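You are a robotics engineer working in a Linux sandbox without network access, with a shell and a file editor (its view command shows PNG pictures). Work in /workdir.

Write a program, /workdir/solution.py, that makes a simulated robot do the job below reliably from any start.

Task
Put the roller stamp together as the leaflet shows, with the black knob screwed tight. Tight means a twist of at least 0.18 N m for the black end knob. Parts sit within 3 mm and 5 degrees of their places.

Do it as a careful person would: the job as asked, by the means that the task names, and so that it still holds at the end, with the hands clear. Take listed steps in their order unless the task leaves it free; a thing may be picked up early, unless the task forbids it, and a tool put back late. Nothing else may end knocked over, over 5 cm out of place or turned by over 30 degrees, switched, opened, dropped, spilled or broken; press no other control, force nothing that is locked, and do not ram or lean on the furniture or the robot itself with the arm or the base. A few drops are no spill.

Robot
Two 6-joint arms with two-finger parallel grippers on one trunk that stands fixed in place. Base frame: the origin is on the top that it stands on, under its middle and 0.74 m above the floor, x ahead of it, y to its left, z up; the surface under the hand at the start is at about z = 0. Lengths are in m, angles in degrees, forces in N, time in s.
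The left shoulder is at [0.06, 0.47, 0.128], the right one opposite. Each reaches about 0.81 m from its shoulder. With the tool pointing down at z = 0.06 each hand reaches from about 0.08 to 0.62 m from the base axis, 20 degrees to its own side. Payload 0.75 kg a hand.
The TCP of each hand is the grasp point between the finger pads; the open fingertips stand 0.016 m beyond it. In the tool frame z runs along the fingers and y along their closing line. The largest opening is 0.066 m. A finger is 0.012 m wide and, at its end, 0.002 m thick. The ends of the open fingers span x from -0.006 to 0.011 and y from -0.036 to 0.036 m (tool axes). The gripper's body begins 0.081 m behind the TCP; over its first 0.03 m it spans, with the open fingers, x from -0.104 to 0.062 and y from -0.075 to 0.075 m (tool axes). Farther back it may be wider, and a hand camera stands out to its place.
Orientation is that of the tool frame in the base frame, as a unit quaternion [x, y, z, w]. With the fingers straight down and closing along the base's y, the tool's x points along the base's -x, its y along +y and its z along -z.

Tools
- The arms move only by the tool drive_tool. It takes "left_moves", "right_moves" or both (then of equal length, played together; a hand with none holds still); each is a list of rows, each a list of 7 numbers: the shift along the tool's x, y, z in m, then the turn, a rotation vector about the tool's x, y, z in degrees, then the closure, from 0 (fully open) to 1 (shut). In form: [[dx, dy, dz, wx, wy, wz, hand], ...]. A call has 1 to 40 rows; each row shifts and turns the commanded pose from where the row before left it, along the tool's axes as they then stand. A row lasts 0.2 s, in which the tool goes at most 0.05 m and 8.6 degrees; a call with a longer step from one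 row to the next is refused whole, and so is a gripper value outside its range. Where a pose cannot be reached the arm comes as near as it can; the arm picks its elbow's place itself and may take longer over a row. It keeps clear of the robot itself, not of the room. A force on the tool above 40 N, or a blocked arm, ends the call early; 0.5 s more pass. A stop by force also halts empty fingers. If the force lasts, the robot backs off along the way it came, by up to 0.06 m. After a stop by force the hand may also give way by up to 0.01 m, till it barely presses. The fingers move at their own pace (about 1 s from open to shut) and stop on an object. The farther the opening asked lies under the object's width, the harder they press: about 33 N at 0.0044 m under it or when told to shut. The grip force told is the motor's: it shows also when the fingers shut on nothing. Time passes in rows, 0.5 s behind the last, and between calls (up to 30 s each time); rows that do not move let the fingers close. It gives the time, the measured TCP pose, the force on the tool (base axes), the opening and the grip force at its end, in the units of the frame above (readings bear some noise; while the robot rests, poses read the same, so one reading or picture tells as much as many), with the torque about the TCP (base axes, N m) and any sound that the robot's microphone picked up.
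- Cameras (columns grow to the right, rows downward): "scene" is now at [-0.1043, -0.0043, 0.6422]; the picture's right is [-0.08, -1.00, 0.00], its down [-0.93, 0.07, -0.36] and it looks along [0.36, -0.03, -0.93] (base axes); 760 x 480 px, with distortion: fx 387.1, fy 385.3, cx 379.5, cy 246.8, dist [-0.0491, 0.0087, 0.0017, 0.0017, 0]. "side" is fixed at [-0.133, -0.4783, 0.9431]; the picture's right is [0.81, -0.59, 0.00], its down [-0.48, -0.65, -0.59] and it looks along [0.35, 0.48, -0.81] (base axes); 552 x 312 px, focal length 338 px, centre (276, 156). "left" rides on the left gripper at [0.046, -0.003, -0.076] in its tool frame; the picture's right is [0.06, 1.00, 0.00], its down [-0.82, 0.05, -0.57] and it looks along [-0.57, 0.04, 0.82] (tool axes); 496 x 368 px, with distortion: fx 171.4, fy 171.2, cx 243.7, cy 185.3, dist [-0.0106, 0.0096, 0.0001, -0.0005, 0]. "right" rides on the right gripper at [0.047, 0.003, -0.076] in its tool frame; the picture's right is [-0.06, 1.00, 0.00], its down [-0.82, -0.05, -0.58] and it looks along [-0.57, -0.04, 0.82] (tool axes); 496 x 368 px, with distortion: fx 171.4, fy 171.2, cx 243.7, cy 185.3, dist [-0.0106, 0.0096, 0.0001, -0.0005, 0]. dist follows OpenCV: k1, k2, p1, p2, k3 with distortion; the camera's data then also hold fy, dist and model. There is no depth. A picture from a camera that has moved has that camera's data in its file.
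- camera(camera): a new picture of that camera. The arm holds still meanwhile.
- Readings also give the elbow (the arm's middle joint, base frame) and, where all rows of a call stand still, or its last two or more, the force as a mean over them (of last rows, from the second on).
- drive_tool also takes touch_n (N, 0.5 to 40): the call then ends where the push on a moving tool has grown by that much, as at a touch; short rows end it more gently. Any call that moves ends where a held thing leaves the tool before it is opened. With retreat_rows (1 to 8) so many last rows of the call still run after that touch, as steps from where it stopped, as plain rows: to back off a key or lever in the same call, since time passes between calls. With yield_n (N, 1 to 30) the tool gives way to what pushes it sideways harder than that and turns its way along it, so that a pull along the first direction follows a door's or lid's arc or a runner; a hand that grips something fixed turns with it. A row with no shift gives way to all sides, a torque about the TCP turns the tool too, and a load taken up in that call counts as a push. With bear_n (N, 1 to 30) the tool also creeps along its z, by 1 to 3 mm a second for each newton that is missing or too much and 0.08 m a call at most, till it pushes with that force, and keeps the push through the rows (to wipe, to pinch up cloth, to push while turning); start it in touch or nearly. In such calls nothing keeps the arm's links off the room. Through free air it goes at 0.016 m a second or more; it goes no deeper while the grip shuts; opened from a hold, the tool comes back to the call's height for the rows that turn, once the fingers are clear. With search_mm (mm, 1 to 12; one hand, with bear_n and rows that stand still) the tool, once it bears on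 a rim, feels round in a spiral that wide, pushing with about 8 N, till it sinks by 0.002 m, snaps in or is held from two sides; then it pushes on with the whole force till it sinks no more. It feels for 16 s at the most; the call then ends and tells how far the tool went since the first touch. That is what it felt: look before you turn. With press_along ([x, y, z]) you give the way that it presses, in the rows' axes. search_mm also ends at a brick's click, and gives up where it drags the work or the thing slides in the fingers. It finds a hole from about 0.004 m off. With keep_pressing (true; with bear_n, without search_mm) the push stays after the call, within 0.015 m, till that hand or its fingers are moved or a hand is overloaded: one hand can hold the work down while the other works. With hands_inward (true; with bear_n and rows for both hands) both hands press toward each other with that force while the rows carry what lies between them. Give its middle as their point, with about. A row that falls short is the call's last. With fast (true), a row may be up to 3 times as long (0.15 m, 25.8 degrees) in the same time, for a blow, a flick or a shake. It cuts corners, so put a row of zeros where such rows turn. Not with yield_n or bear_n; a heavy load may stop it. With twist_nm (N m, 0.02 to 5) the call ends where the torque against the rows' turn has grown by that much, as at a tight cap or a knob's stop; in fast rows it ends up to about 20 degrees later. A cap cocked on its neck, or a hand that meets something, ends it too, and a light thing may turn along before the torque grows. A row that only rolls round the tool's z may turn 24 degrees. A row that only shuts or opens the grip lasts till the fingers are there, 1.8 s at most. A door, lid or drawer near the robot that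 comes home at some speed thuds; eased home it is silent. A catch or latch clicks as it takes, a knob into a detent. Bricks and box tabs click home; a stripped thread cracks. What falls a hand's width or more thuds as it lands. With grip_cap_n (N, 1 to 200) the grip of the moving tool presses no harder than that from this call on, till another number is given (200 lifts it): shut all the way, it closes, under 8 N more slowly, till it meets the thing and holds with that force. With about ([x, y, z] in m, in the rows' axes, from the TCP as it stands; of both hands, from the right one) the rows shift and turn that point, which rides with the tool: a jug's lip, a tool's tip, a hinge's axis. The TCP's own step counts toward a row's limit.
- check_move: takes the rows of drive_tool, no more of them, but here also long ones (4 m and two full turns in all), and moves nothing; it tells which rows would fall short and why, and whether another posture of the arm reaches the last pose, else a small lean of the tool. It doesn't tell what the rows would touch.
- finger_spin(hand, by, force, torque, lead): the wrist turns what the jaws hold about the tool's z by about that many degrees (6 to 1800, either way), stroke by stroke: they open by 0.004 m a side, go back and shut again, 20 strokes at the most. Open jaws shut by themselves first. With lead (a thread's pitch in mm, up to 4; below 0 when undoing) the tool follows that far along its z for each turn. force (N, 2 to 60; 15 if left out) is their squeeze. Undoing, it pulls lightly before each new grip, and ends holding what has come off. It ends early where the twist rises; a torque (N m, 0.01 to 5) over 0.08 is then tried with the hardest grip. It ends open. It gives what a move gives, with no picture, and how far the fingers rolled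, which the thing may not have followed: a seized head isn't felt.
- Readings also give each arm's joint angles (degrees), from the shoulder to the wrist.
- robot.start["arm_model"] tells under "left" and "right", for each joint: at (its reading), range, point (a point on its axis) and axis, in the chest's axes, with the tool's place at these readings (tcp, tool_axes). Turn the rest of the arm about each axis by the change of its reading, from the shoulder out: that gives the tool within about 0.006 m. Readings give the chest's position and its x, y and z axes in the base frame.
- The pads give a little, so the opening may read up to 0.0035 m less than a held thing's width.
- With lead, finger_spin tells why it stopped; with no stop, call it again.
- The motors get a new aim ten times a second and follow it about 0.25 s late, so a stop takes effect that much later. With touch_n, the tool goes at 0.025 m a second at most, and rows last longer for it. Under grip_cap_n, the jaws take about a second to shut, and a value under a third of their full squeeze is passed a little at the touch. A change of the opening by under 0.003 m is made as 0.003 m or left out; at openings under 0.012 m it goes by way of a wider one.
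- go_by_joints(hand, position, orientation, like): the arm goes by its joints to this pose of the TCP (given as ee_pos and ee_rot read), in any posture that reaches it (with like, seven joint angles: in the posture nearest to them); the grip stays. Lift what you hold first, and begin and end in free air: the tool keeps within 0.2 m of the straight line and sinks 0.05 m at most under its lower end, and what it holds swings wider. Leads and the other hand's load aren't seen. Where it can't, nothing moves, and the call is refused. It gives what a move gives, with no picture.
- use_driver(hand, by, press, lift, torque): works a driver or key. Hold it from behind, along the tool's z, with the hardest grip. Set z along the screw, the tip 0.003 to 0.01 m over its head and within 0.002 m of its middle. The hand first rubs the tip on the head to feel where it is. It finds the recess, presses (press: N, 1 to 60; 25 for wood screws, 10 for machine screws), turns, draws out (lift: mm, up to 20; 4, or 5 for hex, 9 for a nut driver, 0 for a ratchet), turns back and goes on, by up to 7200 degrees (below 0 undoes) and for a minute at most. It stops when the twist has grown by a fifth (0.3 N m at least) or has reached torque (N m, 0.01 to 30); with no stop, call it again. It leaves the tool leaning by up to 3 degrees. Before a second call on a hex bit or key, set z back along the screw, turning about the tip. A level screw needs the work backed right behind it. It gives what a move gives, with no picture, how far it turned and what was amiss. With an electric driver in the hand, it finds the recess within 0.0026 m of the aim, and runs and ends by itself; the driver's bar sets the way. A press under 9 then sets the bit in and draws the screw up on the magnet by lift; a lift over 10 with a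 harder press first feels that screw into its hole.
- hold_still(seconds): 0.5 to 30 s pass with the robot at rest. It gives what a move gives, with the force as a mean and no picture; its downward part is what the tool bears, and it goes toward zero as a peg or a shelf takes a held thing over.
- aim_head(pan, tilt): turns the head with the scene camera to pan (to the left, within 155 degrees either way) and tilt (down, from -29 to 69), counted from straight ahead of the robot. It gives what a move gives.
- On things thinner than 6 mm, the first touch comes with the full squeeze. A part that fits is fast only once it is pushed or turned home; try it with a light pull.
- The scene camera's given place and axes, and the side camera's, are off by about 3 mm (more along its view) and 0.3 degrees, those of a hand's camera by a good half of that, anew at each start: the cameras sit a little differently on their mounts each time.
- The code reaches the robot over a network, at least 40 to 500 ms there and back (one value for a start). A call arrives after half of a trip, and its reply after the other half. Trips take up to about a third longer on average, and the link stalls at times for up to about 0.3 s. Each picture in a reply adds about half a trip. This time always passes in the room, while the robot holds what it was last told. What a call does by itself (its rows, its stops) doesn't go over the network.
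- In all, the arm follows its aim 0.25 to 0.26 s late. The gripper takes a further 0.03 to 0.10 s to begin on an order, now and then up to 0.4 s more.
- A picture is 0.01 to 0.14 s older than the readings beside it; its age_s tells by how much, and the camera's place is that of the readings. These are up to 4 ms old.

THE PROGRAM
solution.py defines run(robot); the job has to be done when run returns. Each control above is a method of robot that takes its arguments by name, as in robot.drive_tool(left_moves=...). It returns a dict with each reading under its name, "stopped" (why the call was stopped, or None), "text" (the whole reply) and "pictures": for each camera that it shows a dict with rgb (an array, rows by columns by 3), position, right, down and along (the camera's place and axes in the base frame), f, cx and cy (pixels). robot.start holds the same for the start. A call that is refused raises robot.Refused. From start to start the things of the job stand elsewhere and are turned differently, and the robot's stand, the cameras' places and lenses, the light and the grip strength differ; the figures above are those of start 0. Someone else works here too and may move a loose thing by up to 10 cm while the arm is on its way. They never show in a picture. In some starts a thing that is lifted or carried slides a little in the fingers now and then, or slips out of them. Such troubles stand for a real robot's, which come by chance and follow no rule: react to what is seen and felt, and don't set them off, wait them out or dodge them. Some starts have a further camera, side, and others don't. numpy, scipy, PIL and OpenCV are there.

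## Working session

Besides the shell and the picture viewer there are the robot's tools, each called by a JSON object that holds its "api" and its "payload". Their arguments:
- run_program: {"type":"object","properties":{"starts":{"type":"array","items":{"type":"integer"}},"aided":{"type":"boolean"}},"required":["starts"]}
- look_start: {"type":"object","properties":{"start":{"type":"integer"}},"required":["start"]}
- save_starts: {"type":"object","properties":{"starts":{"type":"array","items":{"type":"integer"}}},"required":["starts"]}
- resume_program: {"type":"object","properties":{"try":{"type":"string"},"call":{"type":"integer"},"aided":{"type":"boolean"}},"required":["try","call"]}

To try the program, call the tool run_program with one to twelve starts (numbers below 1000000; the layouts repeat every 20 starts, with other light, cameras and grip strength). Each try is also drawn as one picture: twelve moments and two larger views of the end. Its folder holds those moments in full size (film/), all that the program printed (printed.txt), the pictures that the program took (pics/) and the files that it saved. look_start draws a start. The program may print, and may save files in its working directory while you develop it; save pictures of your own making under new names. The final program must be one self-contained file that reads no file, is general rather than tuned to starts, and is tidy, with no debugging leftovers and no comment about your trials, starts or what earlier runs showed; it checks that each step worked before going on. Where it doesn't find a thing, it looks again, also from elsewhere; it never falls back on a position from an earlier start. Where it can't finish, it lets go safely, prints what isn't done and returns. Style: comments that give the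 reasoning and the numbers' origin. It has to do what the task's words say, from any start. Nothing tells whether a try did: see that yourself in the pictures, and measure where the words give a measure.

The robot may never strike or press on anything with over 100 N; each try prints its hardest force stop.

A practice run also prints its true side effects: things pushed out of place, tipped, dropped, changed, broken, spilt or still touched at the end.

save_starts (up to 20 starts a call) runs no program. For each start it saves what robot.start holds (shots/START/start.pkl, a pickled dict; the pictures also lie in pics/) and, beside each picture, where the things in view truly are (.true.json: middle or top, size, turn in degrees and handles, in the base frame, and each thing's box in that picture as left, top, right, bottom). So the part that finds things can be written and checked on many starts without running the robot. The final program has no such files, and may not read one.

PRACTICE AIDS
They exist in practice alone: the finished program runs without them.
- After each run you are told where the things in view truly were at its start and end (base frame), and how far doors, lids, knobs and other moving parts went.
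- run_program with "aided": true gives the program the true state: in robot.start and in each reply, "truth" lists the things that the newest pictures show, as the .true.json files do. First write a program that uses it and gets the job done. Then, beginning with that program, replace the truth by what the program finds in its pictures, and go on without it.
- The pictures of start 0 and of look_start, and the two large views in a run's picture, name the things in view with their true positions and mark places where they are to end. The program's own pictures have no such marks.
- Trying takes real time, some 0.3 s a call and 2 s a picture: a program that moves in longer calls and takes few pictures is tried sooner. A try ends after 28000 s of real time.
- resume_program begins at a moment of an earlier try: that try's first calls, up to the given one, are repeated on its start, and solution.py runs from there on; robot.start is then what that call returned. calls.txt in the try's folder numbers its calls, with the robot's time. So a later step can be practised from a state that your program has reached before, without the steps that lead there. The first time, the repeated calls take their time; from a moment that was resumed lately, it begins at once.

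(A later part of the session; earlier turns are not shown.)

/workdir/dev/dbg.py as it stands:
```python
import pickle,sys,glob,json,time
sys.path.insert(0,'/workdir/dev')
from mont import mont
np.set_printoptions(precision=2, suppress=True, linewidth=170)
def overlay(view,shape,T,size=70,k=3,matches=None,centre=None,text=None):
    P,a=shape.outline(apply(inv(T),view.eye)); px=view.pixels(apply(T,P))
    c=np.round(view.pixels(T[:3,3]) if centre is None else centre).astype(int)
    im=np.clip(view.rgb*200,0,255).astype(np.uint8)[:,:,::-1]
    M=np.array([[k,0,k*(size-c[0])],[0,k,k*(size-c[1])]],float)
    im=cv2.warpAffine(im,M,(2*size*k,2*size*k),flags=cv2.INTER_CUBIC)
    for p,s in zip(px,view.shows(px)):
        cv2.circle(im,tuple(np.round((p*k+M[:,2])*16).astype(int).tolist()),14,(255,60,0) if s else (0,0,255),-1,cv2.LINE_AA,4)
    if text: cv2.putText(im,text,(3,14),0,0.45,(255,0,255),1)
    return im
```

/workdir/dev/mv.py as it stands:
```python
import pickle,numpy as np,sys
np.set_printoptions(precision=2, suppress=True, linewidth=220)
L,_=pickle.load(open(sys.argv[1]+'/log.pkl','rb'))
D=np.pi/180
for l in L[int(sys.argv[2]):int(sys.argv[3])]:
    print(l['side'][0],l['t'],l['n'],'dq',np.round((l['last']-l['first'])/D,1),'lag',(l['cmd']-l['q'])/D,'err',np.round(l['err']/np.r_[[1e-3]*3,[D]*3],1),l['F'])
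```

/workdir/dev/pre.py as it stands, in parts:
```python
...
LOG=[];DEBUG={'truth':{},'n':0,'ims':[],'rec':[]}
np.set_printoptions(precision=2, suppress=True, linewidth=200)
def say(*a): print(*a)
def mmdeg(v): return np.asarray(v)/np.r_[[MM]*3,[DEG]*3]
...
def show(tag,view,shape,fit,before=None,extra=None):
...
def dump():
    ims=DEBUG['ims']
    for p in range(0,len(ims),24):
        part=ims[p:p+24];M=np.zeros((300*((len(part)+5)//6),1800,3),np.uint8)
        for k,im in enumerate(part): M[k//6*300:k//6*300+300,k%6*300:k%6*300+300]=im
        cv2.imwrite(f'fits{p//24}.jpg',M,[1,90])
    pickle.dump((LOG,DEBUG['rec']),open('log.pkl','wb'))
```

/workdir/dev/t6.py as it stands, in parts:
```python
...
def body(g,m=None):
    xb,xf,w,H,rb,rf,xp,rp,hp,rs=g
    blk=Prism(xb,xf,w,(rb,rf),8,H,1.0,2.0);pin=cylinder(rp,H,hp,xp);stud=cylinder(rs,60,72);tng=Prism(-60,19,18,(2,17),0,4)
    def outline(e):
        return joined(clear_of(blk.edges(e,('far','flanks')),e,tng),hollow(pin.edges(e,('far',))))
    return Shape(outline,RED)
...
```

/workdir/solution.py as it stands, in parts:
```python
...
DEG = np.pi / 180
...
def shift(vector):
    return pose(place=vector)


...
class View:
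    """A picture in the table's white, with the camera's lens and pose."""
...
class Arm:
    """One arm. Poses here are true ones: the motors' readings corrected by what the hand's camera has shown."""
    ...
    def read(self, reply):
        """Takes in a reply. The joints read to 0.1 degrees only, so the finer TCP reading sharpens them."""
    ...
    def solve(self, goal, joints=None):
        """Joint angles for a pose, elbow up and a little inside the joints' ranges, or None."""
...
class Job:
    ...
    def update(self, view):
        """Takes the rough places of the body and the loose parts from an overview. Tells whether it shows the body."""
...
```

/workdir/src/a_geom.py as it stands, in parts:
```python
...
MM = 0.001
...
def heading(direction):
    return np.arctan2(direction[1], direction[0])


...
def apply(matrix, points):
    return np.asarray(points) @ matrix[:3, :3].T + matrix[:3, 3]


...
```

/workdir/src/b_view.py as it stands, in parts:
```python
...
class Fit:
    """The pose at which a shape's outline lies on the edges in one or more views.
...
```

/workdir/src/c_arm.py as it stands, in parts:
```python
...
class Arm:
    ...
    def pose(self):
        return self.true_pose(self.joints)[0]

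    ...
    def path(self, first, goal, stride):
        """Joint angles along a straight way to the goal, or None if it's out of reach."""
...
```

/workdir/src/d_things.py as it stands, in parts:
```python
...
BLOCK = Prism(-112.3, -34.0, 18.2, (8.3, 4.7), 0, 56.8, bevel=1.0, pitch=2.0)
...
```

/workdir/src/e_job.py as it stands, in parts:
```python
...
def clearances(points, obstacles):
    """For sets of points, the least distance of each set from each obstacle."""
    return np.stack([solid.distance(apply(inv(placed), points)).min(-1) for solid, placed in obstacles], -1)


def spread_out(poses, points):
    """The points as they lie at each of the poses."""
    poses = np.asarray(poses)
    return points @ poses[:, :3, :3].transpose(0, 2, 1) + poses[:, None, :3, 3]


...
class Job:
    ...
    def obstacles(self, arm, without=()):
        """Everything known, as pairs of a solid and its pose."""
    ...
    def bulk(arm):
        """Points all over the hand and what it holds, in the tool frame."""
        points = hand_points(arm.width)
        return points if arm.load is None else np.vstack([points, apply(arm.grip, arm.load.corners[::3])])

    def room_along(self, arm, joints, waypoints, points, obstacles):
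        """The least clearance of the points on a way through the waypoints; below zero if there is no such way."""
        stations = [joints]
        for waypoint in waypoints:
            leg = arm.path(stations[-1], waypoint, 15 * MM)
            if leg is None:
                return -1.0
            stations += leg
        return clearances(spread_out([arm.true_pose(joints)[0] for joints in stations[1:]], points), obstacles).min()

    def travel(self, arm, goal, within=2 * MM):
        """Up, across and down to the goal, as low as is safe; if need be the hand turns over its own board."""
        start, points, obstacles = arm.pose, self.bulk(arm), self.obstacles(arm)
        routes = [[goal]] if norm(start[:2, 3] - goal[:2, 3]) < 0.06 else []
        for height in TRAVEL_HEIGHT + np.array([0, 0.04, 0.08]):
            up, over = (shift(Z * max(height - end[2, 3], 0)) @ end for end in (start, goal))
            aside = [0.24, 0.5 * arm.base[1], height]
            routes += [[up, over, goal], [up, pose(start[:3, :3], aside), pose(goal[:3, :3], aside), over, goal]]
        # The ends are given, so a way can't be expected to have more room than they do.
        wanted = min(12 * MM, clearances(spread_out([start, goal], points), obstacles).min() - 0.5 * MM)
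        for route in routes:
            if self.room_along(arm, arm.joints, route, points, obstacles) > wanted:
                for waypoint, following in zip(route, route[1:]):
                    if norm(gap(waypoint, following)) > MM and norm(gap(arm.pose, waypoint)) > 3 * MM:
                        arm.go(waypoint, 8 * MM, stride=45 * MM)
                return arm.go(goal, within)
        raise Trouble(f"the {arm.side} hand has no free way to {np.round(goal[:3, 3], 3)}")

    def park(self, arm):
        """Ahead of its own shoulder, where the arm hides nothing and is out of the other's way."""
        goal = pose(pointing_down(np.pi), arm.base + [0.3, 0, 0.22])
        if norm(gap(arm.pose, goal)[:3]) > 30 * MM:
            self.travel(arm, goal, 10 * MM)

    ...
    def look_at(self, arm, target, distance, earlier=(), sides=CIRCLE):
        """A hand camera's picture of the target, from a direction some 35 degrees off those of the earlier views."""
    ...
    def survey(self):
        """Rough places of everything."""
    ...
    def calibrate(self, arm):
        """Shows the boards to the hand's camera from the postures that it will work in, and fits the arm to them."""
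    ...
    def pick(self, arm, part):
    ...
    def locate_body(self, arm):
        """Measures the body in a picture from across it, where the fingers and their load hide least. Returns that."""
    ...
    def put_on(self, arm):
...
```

```bash
cd /workdir; cat dev/off.py; cat runs/011_start1/printed.txt | head -60; python dev/mv.py runs/011_start1 0 70
```

```text
LOG=[]
exec(''.join(open(f'/workdir/src/{n}.py').read() for n in('a_geom','b_view','c_arm'))+open('/workdir/dev/dbg.py').read())
class Mock:
    def __init__(s,start): s.start=start
    def camera(s,camera): return {'pictures':{camera:s.pic}}
def view_of(arm,l):
    arm.read(l[3]);arm.robot.pic=l[2];return arm.look()
def board_shape(h=86):
    p=Prism(-h,h,h,(0.01,0.01),0,9,pitch=5)
    return Shape(lambda eye:p.edges(eye,TOP),FELT)
def sighting(view,shape,fit,index):
    points,across,way,offsets,strength=match_edges(view,shape,fit.pose,1.5)
    good=(strength>0.25)&(np.abs(offsets)<0.7)
    return view.joints,index,apply(inv(fit.pose),points[good])[::2],unit(across[good][::2])@view.pose[:3,:3]
def calib(st,h=86,show=False):
    log,ml,start=pickle.load(open(f'/workdir/runs/005_start{st}/log.pkl','rb'))
    truth={t['name']:t for t in start['truth']}
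    boards=[upright([*truth[n]['centre'][:2],0],truth[n]['yaw']*DEG) for n in('wheel board','spacer board')]
    robot=Mock(start);arms={};ims=[];B=board_shape(h)
    for side in('left','right'):
        a=arms[side]=Arm(robot,side);a.boards=boards;S=[]
        own=side=='right'
        L=[l for l in log if l[1]==side];L=[l for l in L if l[0]=='board']+[l for l in L if l[0] not in('board','step')]
        for i,l in enumerate(L):
            v=view_of(a,l)
            for k in((int(own),) if i<3 else (0,1)):
                if i<3: f=Fit([v],B,a.boards[k],[20*MM]*3+[4*DEG]*3,(25,18,12,8,5,3,2,1.5))
                else: f=Fit([v],B,a.boards[k],[5*MM]*3+[1*DEG]*3,(8,5,3,2,1.5))
                good=f.score>0.18 and f.count>25
                if show: print(side,l[0],k,round(f.score,2),f.count,(gap(a.boards[k],f.pose)/np.r_[[MM]*3,[DEG]*3]))
                if good: S.append(sighting(v,B,f,k))
                if i<3: ims.append(overlay(v,B,f.pose,180,1))
            if i in(0,2,8,len(L)-1):
                t=time.time();e=a.calibrate(S,boards)
                if show or i>10: print(st,side,len(S),'off',a.offset/DEG,'sag',a.sag/DEG,'err',round(e/DEG,3),[gap(b,c)[[0,1,5]]/[MM,MM,DEG] for b,c in zip(boards,a.boards)],round(time.time()-t,2))
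    if show: mont(ims,'/workdir/tmp/a.png',3)
    return arms,log,start
if __name__=='__main__':
    calib(1,show=True)
    for h in(84.5,85,85.5):
        print(h)
        for st in(6,8,9): calib(st,h)
   find teal wheel [(0.88, [206.0, 329.0])]
   find first spacer [(1.52, [302.0, -253.0]), (1.31, [278.0, -157.0]), (0.41, [101.0, 367.0])]
   find yellow wheel [(0.9, [342.0, 301.0])]
   find second spacer [(1.52, [302.0, -253.0]), (1.31, [278.0, -157.0]), (0.41, [101.0, 367.0])]
   find pink wheel [(0.94, [222.0, 193.0])]
   find side plate [(0.93, [204.0, -215.0])]
   find knob [(0.82, [188.0, -334.0]), (0.45, [201.0, 307.0])]
   board 0 0 0.33 88 [-19.23 -15.76   0.44  -1.86   3.16   3.66]
   board 1 0 0.33 122 [ 0.67 -0.27  0.02 -0.37  0.3   0.04]
   board 2 0 0.28 123 [ 0.31  0.05 -0.01  0.04 -0.61  0.11]
   board 3 0 0.26 75 [ 0.16 -0.54  0.58 -0.3  -0.11 -0.01]
   board 3 1 0.0 0 [0. 0. 0. 0. 0. 0.]
   board 4 0 0.32 105 [-0.17 -0.36  0.07 -0.09 -0.    0.06]
   board 4 1 0.0 0 [0. 0. 0. 0. 0. 0.]
   board 5 0 0.36 96 [ 0.48  0.06  1.28  0.02 -0.09  0.02]
   board 5 1 0.0 0 [0. 0. 0. 0. 0. 0.]
   board 6 0 0.0 0 [0. 0. 0. 0. 0. 0.]
   board 6 1 0.24 119 [ 2.28  1.69 -0.3  -0.1  -0.32  0.34]
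   board 7 0 0.26 41 [-0.51  0.07 -0.38 -0.07 -0.05  0.04]
   board 7 1 0.13 24 [ 0.06  0.18 -0.13 -0.03  0.01  0.11]
   board 8 0 0.31 107 [ 0.34  0.15 -1.17 -0.46 -0.21  0.11]
   board 8 1 0.0 0 [0. 0. 0. 0. 0. 0.]
calibrated left 9 0.039 [ 1.1   0.04 -0.14 -4.6   0.04 -1.23] [-0.    0.39 -0.45 -0.57 -0.67  0.  ]
   board 0 1 0.25 93 [-10.12   7.58  -0.19   1.79   0.61   1.28]
   board 1 1 0.24 120 [-0.25 -0.57  0.1   0.7  -0.82  0.18]
   board 2 1 0.25 119 [ 0.52 -0.16 -0.26  0.35 -0.49  0.11]
   board 3 0 0.0 0 [0. 0. 0. 0. 0. 0.]
   board 3 1 0.26 89 [-0.76  0.52  0.11  0.41 -0.16  0.09]
   board 4 0 0.0 0 [0. 0. 0. 0. 0. 0.]
   board 4 1 0.22 106 [ 0.52  0.03 -0.36  0.54 -0.1   0.07]
   board 5 0 0.0 0 [0. 0. 0. 0. 0. 0.]
   board 5 1 0.17 93 [ 0.44 -0.42  1.37  0.22 -0.29  0.03]
   board 6 0 0.27 115 [ 0.48 -2.12  2.12  0.32  0.14 -0.12]
   board 6 1 0.0 0 [0. 0. 0. 0. 0. 0.]
   board 7 0 0.2 31 [-0.23 -0.47 -0.35  0.03  0.02 -0.06]
   board 7 1 0.13 30 [ 1.1   1.04 -0.74 -0.06 -0.02 -0.07]
   board 8 0 0.0 0 [0. 0. 0. 0. 0. 0.]
   board 8 1 0.16 119 [ 0.78  0.02 -2.89  0.67 -0.03  0.03]
calibrated right 7 0.034 [-0.33  0.56 -0.66 -1.33  0.92  1.33] [ 0.   -0.28  0.31  0.1   0.14  0.  ]
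===== teal wheel 54.4
   find teal wheel [(0.95, [206.0, 329.0])]
  [0] first teal wheel score 0.62 n 120 at [204.66 329.59  12.9 ] tilt 19.8 | err [ 1.66  3.59 -1.1 ] true tilt 20
  [1] second teal wheel score 0.60 n 240 at [204.1  329.49  13.44] tilt 20.7 | err [ 1.1   3.49 -0.56] true tilt 20
   grip: cost 0.57 tilt 21 open 0.058800000000000005 in hand 0
  [2] approach teal wheel score 0.60 n 360 at [204.1  329.2   13.49] tilt 20.7 | err [ 1.1   3.2  -0.51] true tilt 20 | moved [ 0.01 -0.28  0.05  0.02 -0.08  0.03] | 0.59
  [3] approach teal wheel score 0.58 n 360 at [204.09 329.03  13.58] tilt 20.6 | err [ 1.09  3.03 -0.42] true tilt 20 | moved [-0.01 -0.17  0.09  0.09  0.09 -0.03] | 0.56
  [4] approach teal wheel score 0.56 n 360 at [204.06 328.84  13.56] tilt 20.7 | err [ 1.06  2.84 -0.44] true tilt 20 | moved [-0.03 -0.19 -0.01  0.02  0.62 -0.23] | 0.54
   closed: width 44.3 force 23.6
  [5] held  score 0.40 n 120 at [ 4.35  0.03 12.23] tilt 179.6 | moved [ 1.35  0.03 -0.07  0.17  0.4  -0.  ]
Traceback (most recent call last):
  File "solution.py", line 1289, in run
    try: _run(robot)
         ~~~~^^^^^^^
  File "solution.py", line 1279, in run
    job.put_on(arm)
    ~~~~~~~~~~^^^^^
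l 1.1 2 dq [-0.3 -7.3  8.8  0.1 -2.6 -0.2] lag [-0.34 -0.63  0.64  0.09 -0.25 -0.22] err [ 0.6 -0.5  0.4 -0.   0.1 -0.1] [7.1, -1.1, 3.1]
r 2.8 4 dq [-15.9 -14.2  18.5   0.   -5.4 -15.7] lag [-0.03 -0.3   0.14 -0.06 -0.14 -0.18] err [-1.4 -0.7 -0.5  0.2  0.2 -0.2] [5.9, 1.1, 3.3]
l 8.8 9 dq [49.3  4.3  5.2  0.  -9.7 49.4] lag [ 0.46  0.42 -0.78  0.61 -0.19  0.34] err [ 0.6  4.2 -2.5  0.7 -0.1  0.1] [-3.0, 4.6, -1.8]
l 11.8 8 dq [  0.2   0.1  -0.5   4.5   0.4 -47.3] lag [ 0.14  0.18 -0.67  1.09  0.08 -0.65] err [ 0.6 -0.9 -0.8  0.3 -0.4  0. ] [-3.5, 4.4, -1.6]
l 15.1 9 dq [ -1.   -0.4   0.3   0.9  -0.1 -51.3] lag [-0.55 -0.74  0.14  1.1  -0.19 -0.98] err [-0.8 -0.1 -0.1  0.1  0.1  0.2] [1.5, -2.1, -0.6]
l 22.7 30 dq [ -0.4   3.4   8.3   0.2 -12.  179.4] lag [-0.3   0.15  0.15  0.83  0.28 -0.02] err [ 1.5 -0.9 -0.2 -0.5 -0.1 -0. ] [0.2, -0.2, 2.8]
l 26.9 13 dq [-10.4   6.2  -5.2  17.3  10.7 -76.4] lag [-0.34 -0.   -0.43  1.12  0.23 -0.55] err [ 0.7  0.3  0.1  0.2 -0.1 -0.2] [-6.3, 3.3, -0.7]
l 32.0 17 dq [ 10.4 -18.   20.  -17.  -33.3 -53.8] lag [ 0.34 -0.79  0.25  1.16 -0.18 -1.01] err [-0.   2.  -0.3  0.3  0.1  0.4] [4.4, -4.2, 0.4]
l 33.9 1 dq [ 0.  -0.6 -0.7  0.   1.3 -0. ] lag [ 0.29 -0.53 -0.76  1.25  0.19 -0.8 ] err [-0.   0.6  0.4 -0.2 -0.2 -0.1] [0.0, 1.0, -4.1]
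l 36.9 11 dq [ 24.1  43.5 -64.    0.   40.7 -16.2] lag [ 0.07 -0.3  -0.8   1.09 -0.11 -0.5 ] err [-3.8  0.1 -5.3  0.8  0.5 -0.7] [-2.8, 9.9, -1.8]
l 41.8 16 dq [-0.6 -0.9  0.5 -0.1 -0.6 90.3] lag [-0.45 -1.83 -0.18  1.01 -0.14  0.21] err [ 0.5  0.4 -7.   0.7  0.1 -0.1] [2.7, -4.9, -1.0]
l 46.8 16 dq [ 0.1 -0.1  2.7  0.1 -3.4 90.3] lag [ 0.18 -1.59  0.09  0.97 -0.08  0.26] err [ 0.3 -1.3  3.3 -0.6  0.1  0.1] [3.9, -10.0, 1.8]
l 54.4 28 dq [ -73.5  -38.9   33.4   -0.2    6.1 -163.5] lag [-0.13  0.07 -0.64  0.07  0.29 -0.44] err [-0.2 -1.2  4.9 -0.7 -1.   0.4] [-5.5, -0.9, -3.5]
r 57.1 9 dq [47.3  0.1  9.4 -0.1 -9.7 47.2] lag [-0.05  0.68 -0.95  0.33  0.06 -0.02] err [-1.2 -0.3 -1.3 -0.4 -0.4  0.3] [-3.1, -3.9, -2.8]
r 60.4 9 dq [ -0.2  -0.1  -0.1   2.3   0.  -51.5] lag [-0.58 -0.35 -0.39  0.86 -0.14 -0.93] err [ 1.9  0.8  2.1 -0.1 -0.4 -0.3] [-1.9, -1.2, -4.2]
r 63.7 9 dq [  0.   -0.4   0.8   0.3  -0.5 -50.3] lag [-0.26 -0.5   0.28  0.89  0.04 -1.1 ] err [ 0.7 -0.1 -1.2 -0.1  0.  -0.3] [3.5, 3.3, 1.2]
r 71.4 30 dq [ -0.1   3.4   8.4   0.2 -12.1 179.8] lag [-0.27  0.17  0.08  0.55  0.38  0.37] err [ 0.  -0.  -2.2  0.1  0.3  0.6] [1.8, 1.5, 2.1]
r 75.6 13 dq [-10.4   6.6  -5.6  16.2  11.1 -75.7] lag [-0.41  0.14 -0.4   0.66  0.26 -0.5 ] err [ 0.1  0.6  1.1 -0.2  0.  -0.1] [-5.7, -3.9, -1.0]
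r 79.3 10 dq [  9.8 -18.6  19.4 -15.  -32.8 -55.8] lag [-0.05 -0.33 -0.02  0.79  0.14 -1.14] err [-1.2 -1.5  0.  -0.  -0.1 -0.3] [4.8, 3.7, 0.6]
r 81.1 1 dq [ 0.  -0.5 -0.7 -0.   1.2  0. ] lag [-0.4  -0.43 -1.09  1.43  0.71 -1.28] err [-0.5 -0.2 -2.  -0.2 -0.2 -0. ] [0.5, -0.6, -4.3]
r 84.3 12 dq [ 26.7  47.9 -68.4  -0.8  40.6 -12.7] lag [-0.15 -0.02 -1.08  1.09  0.35 -0.85] err [-0.1 -1.1 -4.7 -0.8  0.4  0.4] [-3.3, -9.8, -2.1]
r 89.2 16 dq [-0.  -1.   0.5 -0.1 -0.6 90.8] lag [-0.22 -1.53  0.06  1.08 -0.02  0.09] err [ 0.5  0.9 -4.3 -0.5  0.   0.8] [2.7, 9.8, -0.4]
r 94.2 16 dq [ 0.  -0.1  3.2  0.1 -3.5 90.7] lag [-0.21 -1.31 -0.18  1.16  0.35  0.03] err [-0.7  0.5  0.6  0.4  0.  -0. ] [3.0, 11.7, 0.7]
r 101.6 28 dq [ -73.4  -38.8   32.9   -0.1    6.5 -163.5] lag [-0.06  1.08 -1.24 -0.19  0.4  -0.27] err [-4.1  0.8  7.1  1.1 -1.1 -0.8] [-5.0, 0.6, -3.9]
l 104.2 8 dq [ 44.4  -9.2  29.9  -0.7 -19.7  -1. ] lag [ 0.64 -0.04  0.42  0.57 -0.03  0.29] err [ 2.2  1.3  0.4  0.3 -0.3 -0.1] [0.3, -1.0, 3.4]
l 105.4 2 dq [  0.2   4.6   5.7   0.5 -10.3   0.2] lag [ 0.15  0.27  0.52  1.05 -0.41 -0.25] err [-0.9 -0.5  1.7  0.2 -0.2 -0.1] [1.6, 1.4, 2.7]
l 111.8 23 dq [  -9.4    1.9    1.5   13.1    6.7 -136. ] lag [ 0.01 -0.06  0.35  1.06  0.23 -0.37] err [ 0.7  1.1 -1.7  0.1  0.   0. ] [-1.1, -0.9, 1.0]
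l 115.5 2 dq [-0.  -6.1 -6.2 -0.9 12.   2.8] lag [ 0.59  0.06 -1.12  0.52  0.69  0.55] err [-1.2  0.3  0.9 -0.8 -0.7 -0.1] [-0.1, 0.8, -4.1]
l 118.8 12 dq [-13.4 -12.9  10.3   9.9 -11.9  69. ] lag [-0.1  -0.35  0.33  0.68  0.01  0.77] err [ 0.  -1.4  1.1 -0.1  0.2 -0.5] [4.7, -1.8, 2.1]
l 120.3 3 dq [ -0.2   8.5   8.8   4.6 -16.   -8.2] lag [ 0.98 -0.05  0.55  0.59 -0.09  0.48] err [ 1.7  0.6  0.1 -0.   0.1  0.2] [0.2, 0.2, 3.2]
l 122.3 3 dq [ 2.2  3.2  1.6  2.2 -5.  -1.1] lag [ 1.01 -0.19  0.38  0.3   0.31  0.75] err [ 0.4 -0.  -0.9 -0.1 -0.1  0.1] [0.3, 0.5, 3.7]
l 124.1 2 dq [ 1.2  2.8  0.6  1.7 -3.1 -1.3] lag [ 0.84 -0.08  0.55  0.82  0.31  0.12] err [ 1.   0.1  0.3  0.2 -0.2  0.1] [0.6, 1.0, 3.3]
l 125.2 1 dq [-0.1  0.1  0.1  0.4  0.1 -0.5] lag [ 0.34 -0.19  0.41  0.41  0.63  0.67] err [-0.2  0.1 -0.5 -0.1  0.   0. ] [0.2, -1.7, 2.2]
l 126.7 1 dq [-0.5  0.5 -0.5 -0.1  0.9 -0.4] lag [ 0.38 -0.22 -0.51  0.01  0.59  0.75] err [ 0.4 -0.4  0.2 -0.1  0.   0. ] [-4.2, 0.3, -1.1]
l 130.2 3 dq [ 0.  -4.3 -2.  -3.3  5.5  4.5] lag [ 0.72 -0.51 -0.39  0.45  0.49  0.57] err [ 0.3 -0.2  1.   0.2 -0.1  0.1] [0.2, 1.0, -4.2]
```

```bash
cd /workdir; cat >> dev/pre.py <<'E'
STATES={};CALLS=[0]
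class Counting:
    def __init__(s,r): s._r=r
    def __getattr__(s,k):
        v=getattr(s._r,k)
        if k in('start','Refused'): return v
        def f(**a):
            CALLS[0]+=1;return v(**a)
        return f
def things(job): return [job.body]+job.fitted+job.loose
def mark(job,tag):
    DEBUG['job']=job
    st=dict(calls=CALLS[0],arms=[{k:(v.name if k=='load' and v else v) for k,v in a.__dict__.items() if k not in('robot','reply')} for a in job.arms],
            poses={t.name:t.pose for t in things(job)},loose=[t.name for t in job.loose],fitted=[t.name for t in job.fitted],
            rest={k:getattr(job,k) for k in('boards','ribs','leaflet')})
    STATES[tag]=copy.deepcopy(st);print('#### mark',tag,'call',CALLS[0],'time',max(a.reply['time'] for a in job.arms))
def restore(robot,st):
    init=Arm.__init__
    Arm.__init__=lambda s,r,side: s.__dict__.update(robot=r,reply={'time':0})
    job=Job(robot);Arm.__init__=init
    T={t.name:t for t in things(job)}
    for a,d in zip(job.arms,st['arms']):
        a.__dict__.update(d);a.load=T.get(a.load)
    for n,p in st['poses'].items(): T[n].pose=p
    job.loose=[T[n] for n in st['loose']];job.fitted=[T[n] for n in st['fitted']]
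    job.__dict__.update(st['rest']);CALLS[0]=st['calls'];DEBUG['job']=job
    return job
E
python - <<'E'
p='/workdir/dev/pre.py';s=open(p).read()
s=s.replace("    pickle.dump((LOG,DEBUG['rec']),open('log.pkl','wb'))","    pickle.dump((LOG,DEBUG['rec']),open('log.pkl','wb'))\n    if 'job' in DEBUG: mark(DEBUG['job'],'end')\n    pickle.dump(STATES,open('states.pkl','wb'))")
open(p,'w').write(s)
E
cat > dev/build.py <<'E'
import sys,glob,re,pickle,base64
mode=sys.argv[1] if len(sys.argv)>1 else 'dev'
F=sorted(glob.glob('/workdir/src/*.py'))
s=[open(f).read() for f in F]
if mode=='final':
    t=''.join(l for l in ''.join(s).splitlines(True) if not l.rstrip().endswith('# dev'))
else:
    t=s[0]+open('/workdir/dev/pre.py').read()+''.join(s[1:])
    for m in sys.argv[2:]:
        if ':' in m:
            r,tag=m.split(':');st=pickle.load(open(f'/workdir/runs/{r}/states.pkl','rb'))[tag];print('resume',r,'call',st['calls'])
            t+=f'\nimport base64\nSTATE=pickle.loads(base64.b64decode({base64.b64encode(pickle.dumps(st))!r}))\n'
        else: t+='\n'+open(m).read()
    t+='''
_run=run
def run(robot):
    try: _run(Counting(robot))
    finally: dump()
'''
compile(t,'solution.py','exec')
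open('/workdir/solution.py','w').write(t)
E
cat > dev/load.py <<'E'
import glob,pickle,sys
_s=[open(f).read() for f in sorted(glob.glob('/workdir/src/*.py'))]
open('/workdir/tmp/all.py','w').write(_s[0]+open('/workdir/dev/pre.py').read()+''.join(_s[1:]))
exec(compile(open('/workdir/tmp/all.py').read(),'/workdir/tmp/all.py','exec'))
def state(run,tag='end',robot=None): return restore(robot,pickle.load(open(f'/workdir/runs/{run}/states.pkl','rb'))[tag])
def records(run):
    out=[]
    for i,tag,name,d,T,before in pickle.load(open(f'/workdir/runs/{run}/log.pkl','rb'))[1]:
        v=View.__new__(View);v.__dict__.update(d);v.rgb=v.rgb.astype(np.float32);out.append((i,tag,name,v,T,before))
    return out
E
python - <<'E'
exec(open('/workdir/dev/load.py').read())
st=pickle.load(open('/workdir/shots/1/start.pkl','rb'))
class R: start=st
job=Job(R());a=job.left
print(a.limits/DEG, a.zero/DEG)
L=pickle.load(open('/workdir/runs/011_start1/log.pkl','rb'))[0]
a.offset=np.array([1.1,0.04,-0.14,-4.6,0.04,-1.23])*DEG
a.joints=L[-1]['q'];print(a.joints/DEG,a.pose)
for h in(0,0.04,0.08,0.12): 
    q=a.solve(shift(Z*h)@a.pose);print(h,None if q is None else q/DEG)
E
tail -3 runs/011_start1/calls.txt
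```

```text
[[-175. -104.    2. -175. -105. -175.]
 [ 175.   70.  178.  175.  126.  175.]] [ 0.26 -3.89 95.09 -0.08 89.96  0.13]
[ 23.75 -22.94 153.11  32.02  45.78 -70.81] [[-0.21  0.98 -0.03  0.21]
 [ 0.92  0.19 -0.35  0.33]
 [-0.34 -0.1  -0.94  0.05]
 [ 0.    0.    0.    1.  ]]
0 [ 23.75 -22.94 153.11  32.02  45.78 -70.81]
0.04 [ 23.75 -29.44 148.27  28.05  56.04 -64.54]
0.08 [ 23.75 -33.63 142.48  25.91  65.27 -60.19]
0.12 [ 23.75 -35.98 135.95  24.73  73.57 -56.84]
61 128.7 s drive_tool
62 130.2 s drive_tool
63 130.5 s camera
```

```bash
cd /workdir; cat >> dev/load.py <<'E'
def picture(path):
    import json
    d=json.load(open(path[:-4]+'.json'));d['rgb']=cv2.imread(path)[:,:,::-1];return d
E
cat runs/011_start1/pics/004_scene.json | head -c 600; python - <<'E'
exec(open('/workdir/dev/load.py').read())
st=pickle.load(open('/workdir/shots/1/start.pkl','rb'))
class R: start=st
job=Job(R());a=job.left
job.overviews=lambda: iter([View(picture('/workdir/runs/011_start1/pics/004_scene.png'))])
job.survey()
L=pickle.load(open('/workdir/runs/011_start1/log.pkl','rb'))[0]
a.offset=np.array([1.1,0.04,-0.14,-4.6,0.04,-1.23])*DEG
a.joints=L[-1]['q'];a.load=job.loose[0];a.grip=records('011_start1')[-1][4];a.width=0.0443
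ra=job.room_along
def spy(arm,joints,route,points,obs):
    r=ra(arm,joints,route,points,obs);print(r,[w[:3,3].round(3) for w in route]);return r
job.room_along=spy
a.go=lambda *a,**k:print('go',a[0][:3,3])
job.look=lambda a:None
sides = heading(job.body.pose[:3, 1]) + np.add.outer([0, 180], [0, 15, -15, 30, -30]).ravel() * DEG
print(clearances(spread_out([a.pose],job.bulk(a)),job.obstacles(a))/MM)
job.look_at(a, apply(job.body.pose, [-0.055, 0, BLOCK.top]), 0.15, sides=sides)
E
```

```text
{"position": [-0.1006, 0.0, 0.6449], "right": [0.0001, -1.0, 0.0], "down": [-0.9138, 0.0, -0.4061], "along": [0.4061, 0.0, -0.9138], "f": 393.4, "cx": 379.5, "cy": 246.8, "fy": 391.6, "dist": [-0.0491, 0.0087, 0.0017, 0.0017, 0], "model": "radial", "age_s": 0.047}   find teal wheel [(0.88, [206.0, 329.0])]
   find first spacer [(1.52, [302.0, -253.0]), (1.31, [278.0, -157.0]), (0.41, [101.0, 367.0])]
   find yellow wheel [(0.9, [342.0, 301.0])]
   find second spacer [(1.52, [302.0, -253.0]), (1.31, [278.0, -157.0]), (0.41, [101.0, 367.0])]
   find pink wheel [(0.94, [222.0, 193.0])]
   find side plate [(0.93, [204.0, -215.0])]
   find knob [(0.82, [188.0, -334.0]), (0.45, [201.0, 307.0])]
[[ 21.19 255.96   9.48 628.14 244.36  19.6  444.03 509.15 569.07 186.23 229.66 249.69 246.26 525.81  86.68 432.01  92.07 450.17 594.25 602.1 ]]
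0.008879510414130126 [array([0.21, 0.33, 0.12]), array([0.2 , 0.02, 0.13]), array([0.2 , 0.02, 0.13])]
0.008879510414130126 [array([0.21, 0.33, 0.12]), array([0.24, 0.23, 0.12]), array([0.24, 0.23, 0.12]), array([0.2 , 0.02, 0.13]), array([0.2 , 0.02, 0.13])]
0.00832667040019787 [array([0.21, 0.33, 0.15]), array([0.2 , 0.02, 0.15]), array([0.2 , 0.02, 0.13])]
0.00832667040019787 [array([0.21, 0.33, 0.15]), array([0.24, 0.23, 0.15]), array([0.24, 0.23, 0.15]), array([0.2 , 0.02, 0.15]), array([0.2 , 0.02, 0.13])]
0.007907151693985787 [array([0.21, 0.33, 0.2 ]), array([0.2 , 0.02, 0.2 ]), array([0.2 , 0.02, 0.13])]
0.007907151693985787 [array([0.21, 0.33, 0.2 ]), array([0.24, 0.23, 0.2 ]), array([0.24, 0.23, 0.2 ]), array([0.2 , 0.02, 0.2 ]), array([0.2 , 0.02, 0.13])]Traceback (most recent call last):
  File "<stdin>", line 18, in <module>
  File "/workdir/tmp/all.py", line 994, in look_at
    self.travel(arm, tools[self.choose(arm, tools, costs, 0.1)], 5 * MM)
    ~~~~~~~~~~~^^^^^^^^^^^^^^^^^^^^^^^^^^^^^^^^^^^^^^^^^^^^^^^^^^^^^^^^^
  File "/workdir/tmp/all.py", line 958, in travel
    raise Trouble(f"the {arm.side} hand has no free way to {np.round(goal[:3, 3], 3)}")
Trouble: the left hand has no free way to [0.2  0.02 0.13]
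```

```bash
cd /workdir; python - <<'E'
p='src/e_job.py';s=open(p).read()
s=s.replace('''        """The least clearance of the points on a way through the waypoints; below zero if there is no such way."""''','''        """The points' least clearance from each obstacle on a way through the waypoints; -1 if there is no such way."""''')
s=s.replace('''points), obstacles).min()

    def travel''','''points), obstacles).min(0)

    def travel''')
s=s.replace('''        wanted = min(12 * MM, clearances(spread_out([start, goal], points), obstacles).min() - 0.5 * MM)
''','''        ends = clearances(spread_out([start, goal], points), obstacles).min(0)
        wanted = np.minimum(12 * MM, np.minimum(ends / 2, ends - 2 * MM))
''')
s=s.replace("if self.room_along(arm, arm.joints, route, points, obstacles) > wanted:","if np.all(self.room_along(arm, arm.joints, route, points, obstacles) > wanted):")
open(p,'w').write(s)
E
cat > dev/r4.py <<'E'
KEEP=True
def run(robot):
    if 'STATE' in globals(): job=restore(robot,STATE)
    else:
        job=Job(robot);job.survey();mark(job,'surveyed')
        for arm in job.arms: job.calibrate(arm)
    for part in list(job.loose)[:-1]:
        arm=job.left if 'wheel' in part.name else job.right
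        if arm.load is None:
            mark(job,'pick '+part.name)
            job.pick(arm,part)
        mark(job,'put '+part.name)
        job.put_on(arm)
        job.loose.remove(part);job.fitted.append(part)
        v=job.locate_body(arm)
        want=job.body.pose@part.seat
        f=Fit([v],part,want,[2*MM]*3+[3*DEG]*3,(5,3,2,1.5));show('check',v,part,f,want)
        job.park(arm)
    mark(job,'pick knob')
    arm=job.right;job.pick(arm,job.knob);mark(job,'put knob');job.locate_body(arm)
E
python dev/build.py dev dev/r4.py
```

```text
(no output)
```

{"api": "run_program", "payload": {"starts": [1], "aided": true}}

```text
start 1: the program crashed; ended at 157 s after 85 calls; force stops 0; side effects: rs teal is still touched; picture: runs/012_start1/film.png
truly, at the start (base frame, m): roller stamp body middle [0.187, 0.054, 0.036], turned -142.0 degrees; teal dot wheel middle [0.203, 0.326, 0.014], turned -66.0 degrees; white spacer middle [0.274, -0.16, 0.01], turned 66.0 degrees; yellow star wheel middle [0.337, 0.296, 0.015], turned 105.0 degrees; white spacer middle [0.297, -0.254, 0.013], turned -113.0 degrees; pink heart wheel middle [0.217, 0.189, 0.015], turned -140.0 degrees; side plate middle [0.201, -0.217, 0.012], turned 59.0 degrees; black end knob middle [0.181, -0.332, 0.017], turned -66.0 degrees; spacer board middle [0.254, -0.256, 0.009], turned -94.0 degrees; roller stamp leaflet middle [0.519, -0.103, 0.133], turned -90.0 degrees; wheel board middle [0.262, 0.225, 0.005], turned -95.0 degrees
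truly, at the end (base frame, m): roller stamp body middle [0.187, 0.054, 0.036], turned -142.0 degrees; teal dot wheel middle [0.15, 0.024, 0.08], turned -106.0 degrees; white spacer middle [0.274, -0.16, 0.01], turned 66.0 degrees; yellow star wheel middle [0.337, 0.296, 0.015], turned 105.0 degrees; white spacer middle [0.297, -0.254, 0.013], turned -113.0 degrees; pink heart wheel middle [0.217, 0.189, 0.015], turned -140.0 degrees; side plate middle [0.201, -0.217, 0.012], turned 59.0 degrees; black end knob middle [0.181, -0.332, 0.017], turned -66.0 degrees; wheel board middle [0.262, 0.225, 0.005], turned -95.0 degrees; spacer board middle [0.254, -0.256, 0.009], turned -94.0 degrees; roller stamp leaflet middle [0.519, -0.103, 0.133], turned -90.0 degrees
9 n 360 at [204.17 328.92  13.59] tilt 20.7 | err [ 1.17  2.92 -0.41] true tilt 20 | moved [ 0.05 -0.11  0.06  0.02  0.03 -0.01] | 0.57
  [4] approach teal wheel score 0.56 n 360 at [204.13 328.89  13.67] tilt 20.7 | err [ 1.13  2.89 -0.33] true tilt 20 | moved [-0.04 -0.03  0.08 -0.02  0.54 -0.2 ] | 0.53
   closed: width 44.3 force 23.9
  [5] held  score 0.42 n 120 at [ 4.16  0.05 13.15] tilt 179.2 | moved [ 1.16  0.05  0.85 -0.05  0.81  0.  ]
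#### mark put teal wheel call 71 time 139.0
  [6] held  score 0.55 n 120 at [ 4.14  0.03 13.58] tilt 179.7 | moved [-0.02 -0.02  0.42  0.05 -0.5  -0.  ]
  [7] body body score 0.50 n 97 at [152.55  28.04   0.44] tilt 0.1 | err [2.58 2.98 0.44] true tilt 0 yaw err 0.3 | moved [-1.11 -0.55  0.44  0.03 -0.04  0.65] | [0.42 0.48 0.62 0.2  0.19 0.46]
  [8] body body score 0.50 n 98 at [152.79  27.75   0.4 ] tilt 0.1 | err [2.83 2.68 0.4 ] true tilt 0 yaw err 0.6 | moved [ 0.25 -0.3  -0.03 -0.    0.    0.34] | [0.36 0.42 0.61 0.19 0.19 0.38]
  [9] held  score 0.51 n 120 at [ 4.1   0.05 13.69] tilt 179.8 | moved [-0.05  0.02  0.11  0.1  -0.16 -0.  ]
  [10] body body score 0.30 n 39 at [152.59  27.63  -0.01] tilt 0.0 | err [ 2.63  2.57 -0.01] true tilt 0 yaw err 0.6 | moved [-0.2  -0.11 -0.41 -0.02  0.02 -0.04] | [0.36 0.37 0.89 0.19 0.19 0.27]
#### mark end call 85 time 157.3
Traceback (most recent call last):
  File "solution.py", line 1324, in run
    try: _run(Counting(robot))
         ~~~~^^^^^^^^^^^^^^^^^
  File "solution.py", line 1313, in run
    job.put_on(arm)
    ~~~~~~~~~~^^^^^
  File "solution.py", line 1292, in put_on
    side = self.lower(arm)
  File "solution.py", line 1285, in lower
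    if all(self.slip_over(arm, side, gate, x) for gate, x in part.gates):
       ~~~^^^^^^^^^^^^^^^^^^^^^^^^^^^^^^^^^^^^^^^^^^^^^^^^^^^^^^^^^^^^^^
  File "solution.py", line 1285, in <genexpr>
    if all(self.slip_over(arm, side, gate, x) for gate, x in part.gates):
           ~~~~~~~~~~~~~~^^^^^^^^^^^^^^^^^^^^
  File "solution.py", line 1263, in slip_over
    say("   peck", attempt, "gate", gate / MM, "aside", aside / MM, "from", self.rel(arm), end=" ")  # dev
    ~~~^^^^^^^^^^^^^^^^^^^^^^^^^^^^^^^^^^^^^^^^^^^^^^^^^^^^^^^^^^^^^^^^^^^^^^^^^^^^^^^^^^^^^^^^^^^^
TypeError: say() got an unexpected keyword argument 'end'
```

```bash
cd /workdir; sed -i 's/^def say(\*a): print(\*a)/say=print/' dev/pre.py; python dev/build.py dev dev/r4.py "012_start1:put teal wheel"
```

```text
resume 012_start1 call 71
```

{"api": "resume_program", "payload": {"try": "012_start1", "call": 71, "aided": true}}

```text
start 1: the program crashed; ended at 354 s after 138 calls; force stops 0; side effects: rs spacer0 is still touched; picture: runs/013_start1/film.png
truly, at the start (base frame, m): roller stamp body middle [0.187, 0.054, 0.036], turned -142.0 degrees; teal dot wheel middle [0.203, 0.326, 0.014], turned -66.0 degrees; white spacer middle [0.274, -0.16, 0.01], turned 66.0 degrees; yellow star wheel middle [0.337, 0.296, 0.015], turned 105.0 degrees; white spacer middle [0.297, -0.254, 0.013], turned -113.0 degrees; pink heart wheel middle [0.217, 0.189, 0.015], turned -140.0 degrees; side plate middle [0.201, -0.217, 0.012], turned 59.0 degrees; black end knob middle [0.181, -0.332, 0.017], turned -66.0 degrees; spacer board middle [0.254, -0.256, 0.009], turned -94.0 degrees; roller stamp leaflet middle [0.519, -0.103, 0.133], turned -90.0 degrees; wheel board middle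 [0.262, 0.225, 0.005], turned -95.0 degrees
truly, at the end (base frame, m): roller stamp body middle [0.187, 0.054, 0.036], turned -142.0 degrees; teal dot wheel middle [0.15, 0.024, 0.01], turned -106.0 degrees; white spacer middle [0.187, 0.09, 0.126], turned 81.0 degrees; yellow star wheel middle [0.15, 0.023, 0.03], turned 3.0 degrees; white spacer middle [0.15, 0.024, 0.02], turned 22.0 degrees; pink heart wheel middle [0.217, 0.189, 0.015], turned -140.0 degrees; side plate middle [0.201, -0.217, 0.012], turned 59.0 degrees; black end knob middle [0.181, -0.332, 0.017], turned -66.0 degrees; wheel board middle [0.262, 0.225, 0.005], turned -95.0 degrees; spacer board middle [0.254, -0.256, 0.009], turned -94.0 degrees; roller stamp leaflet middle [0.519, -0.103, 0.133], turned -90.0 degrees
t 28.3 | err [ 2.86 -0.4  -0.92] true tilt 28
  [49] second second spacer score 0.70 n 168 at [ 276.58 -160.76    9.29] tilt 28.8 | err [ 2.58 -0.76 -0.71] true tilt 28
  [50] neighbour side plate score 0.57 n 117 at [ 205.4  -216.68   11.48] tilt 2.7 | err [ 4.4   0.32 -0.52] true tilt 0 yaw err -0.2
   grip: cost 0.81 tilt 29 open 0.0412 in hand 0
  [51] approach second spacer score 0.67 n 252 at [ 275.95 -161.21    8.84] tilt 29.1 | err [ 1.95 -1.21 -1.16] true tilt 28 | moved [-0.62 -0.44 -0.46 -0.27  0.73 -0.39] | 0.62
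  [52] approach second spacer score 0.63 n 252 at [ 275.78 -161.21    8.13] tilt 28.2 | err [ 1.78 -1.21 -1.87] true tilt 28 | moved [-0.18 -0.   -0.71  0.92  0.24 -0.18] | 0.57
  [53] approach second spacer score 0.58 n 252 at [ 275.6  -161.26    8.45] tilt 28.5 | err [ 1.6  -1.26 -1.55] true tilt 28 | moved [-0.17 -0.05  0.33 -0.26 -0.11  0.07] | 0.56
   closed: width 27.0 force 23.9
  [54] held  score 0.31 n 84 at [ 2.07 -0.12 14.01] tilt 179.5 | moved [-0.93 -0.12 -0.29  0.39  0.33 -0.  ]
#### mark put second spacer call 205 time 347.1
  [55] held  score 0.43 n 84 at [ 1.91 -0.16 14.06] tilt 179.2 | moved [-0.16 -0.04  0.05  0.44 -0.33 -0.  ]
  [56] body body score 0.51 n 122 at [155.11  23.81  -0.27] tilt 0.0 | err [ 5.15 -1.26 -0.27] true tilt 0 yaw err 0.9 | moved [ 1.86 -2.78 -0.61 -0.01  0.02 -0.58] | [0.31 0.36 0.61 0.19 0.19 0.28]
  [57] body body score 0.52 n 122 at [155.11  23.81  -0.26] tilt 0.0 | err [ 5.14 -1.26 -0.26] true tilt 0 yaw err 0.8 | moved [-0.   -0.    0.01 -0.   -0.   -0.01] | [0.31 0.36 0.61 0.19 0.19 0.27]
#### mark end call 209 time 352.9
Traceback (most recent call last):
  File "solution.py", line 1327, in run
    try: _run(Counting(robot))
         ~~~~^^^^^^^^^^^^^^^^^
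  File "solution.py", line 1313, in run
    job.put_on(arm)
    ~~~~~~~~~~^^^^^
  File "solution.py", line 1292, in put_on
    side = self.lower(arm)
  File "solution.py", line 1284, in lower
    self.travel(arm, self.over_seat(arm, side, STUD.top + 10 * MM))
    ~~~~~~~~~~~^^^^^^^^^^^^^^^^^^^^^^^^^^^^^^^^^^^^^^^^^^^^^^^^^^^^
  File "solution.py", line 959, in travel
    raise Trouble(f"the {arm.side} hand has no free way to {np.round(goal[:3, 3], 3)}")
<run_path>.Trouble: the right hand has no free way to [0.15 0.02 0.1 ]
```

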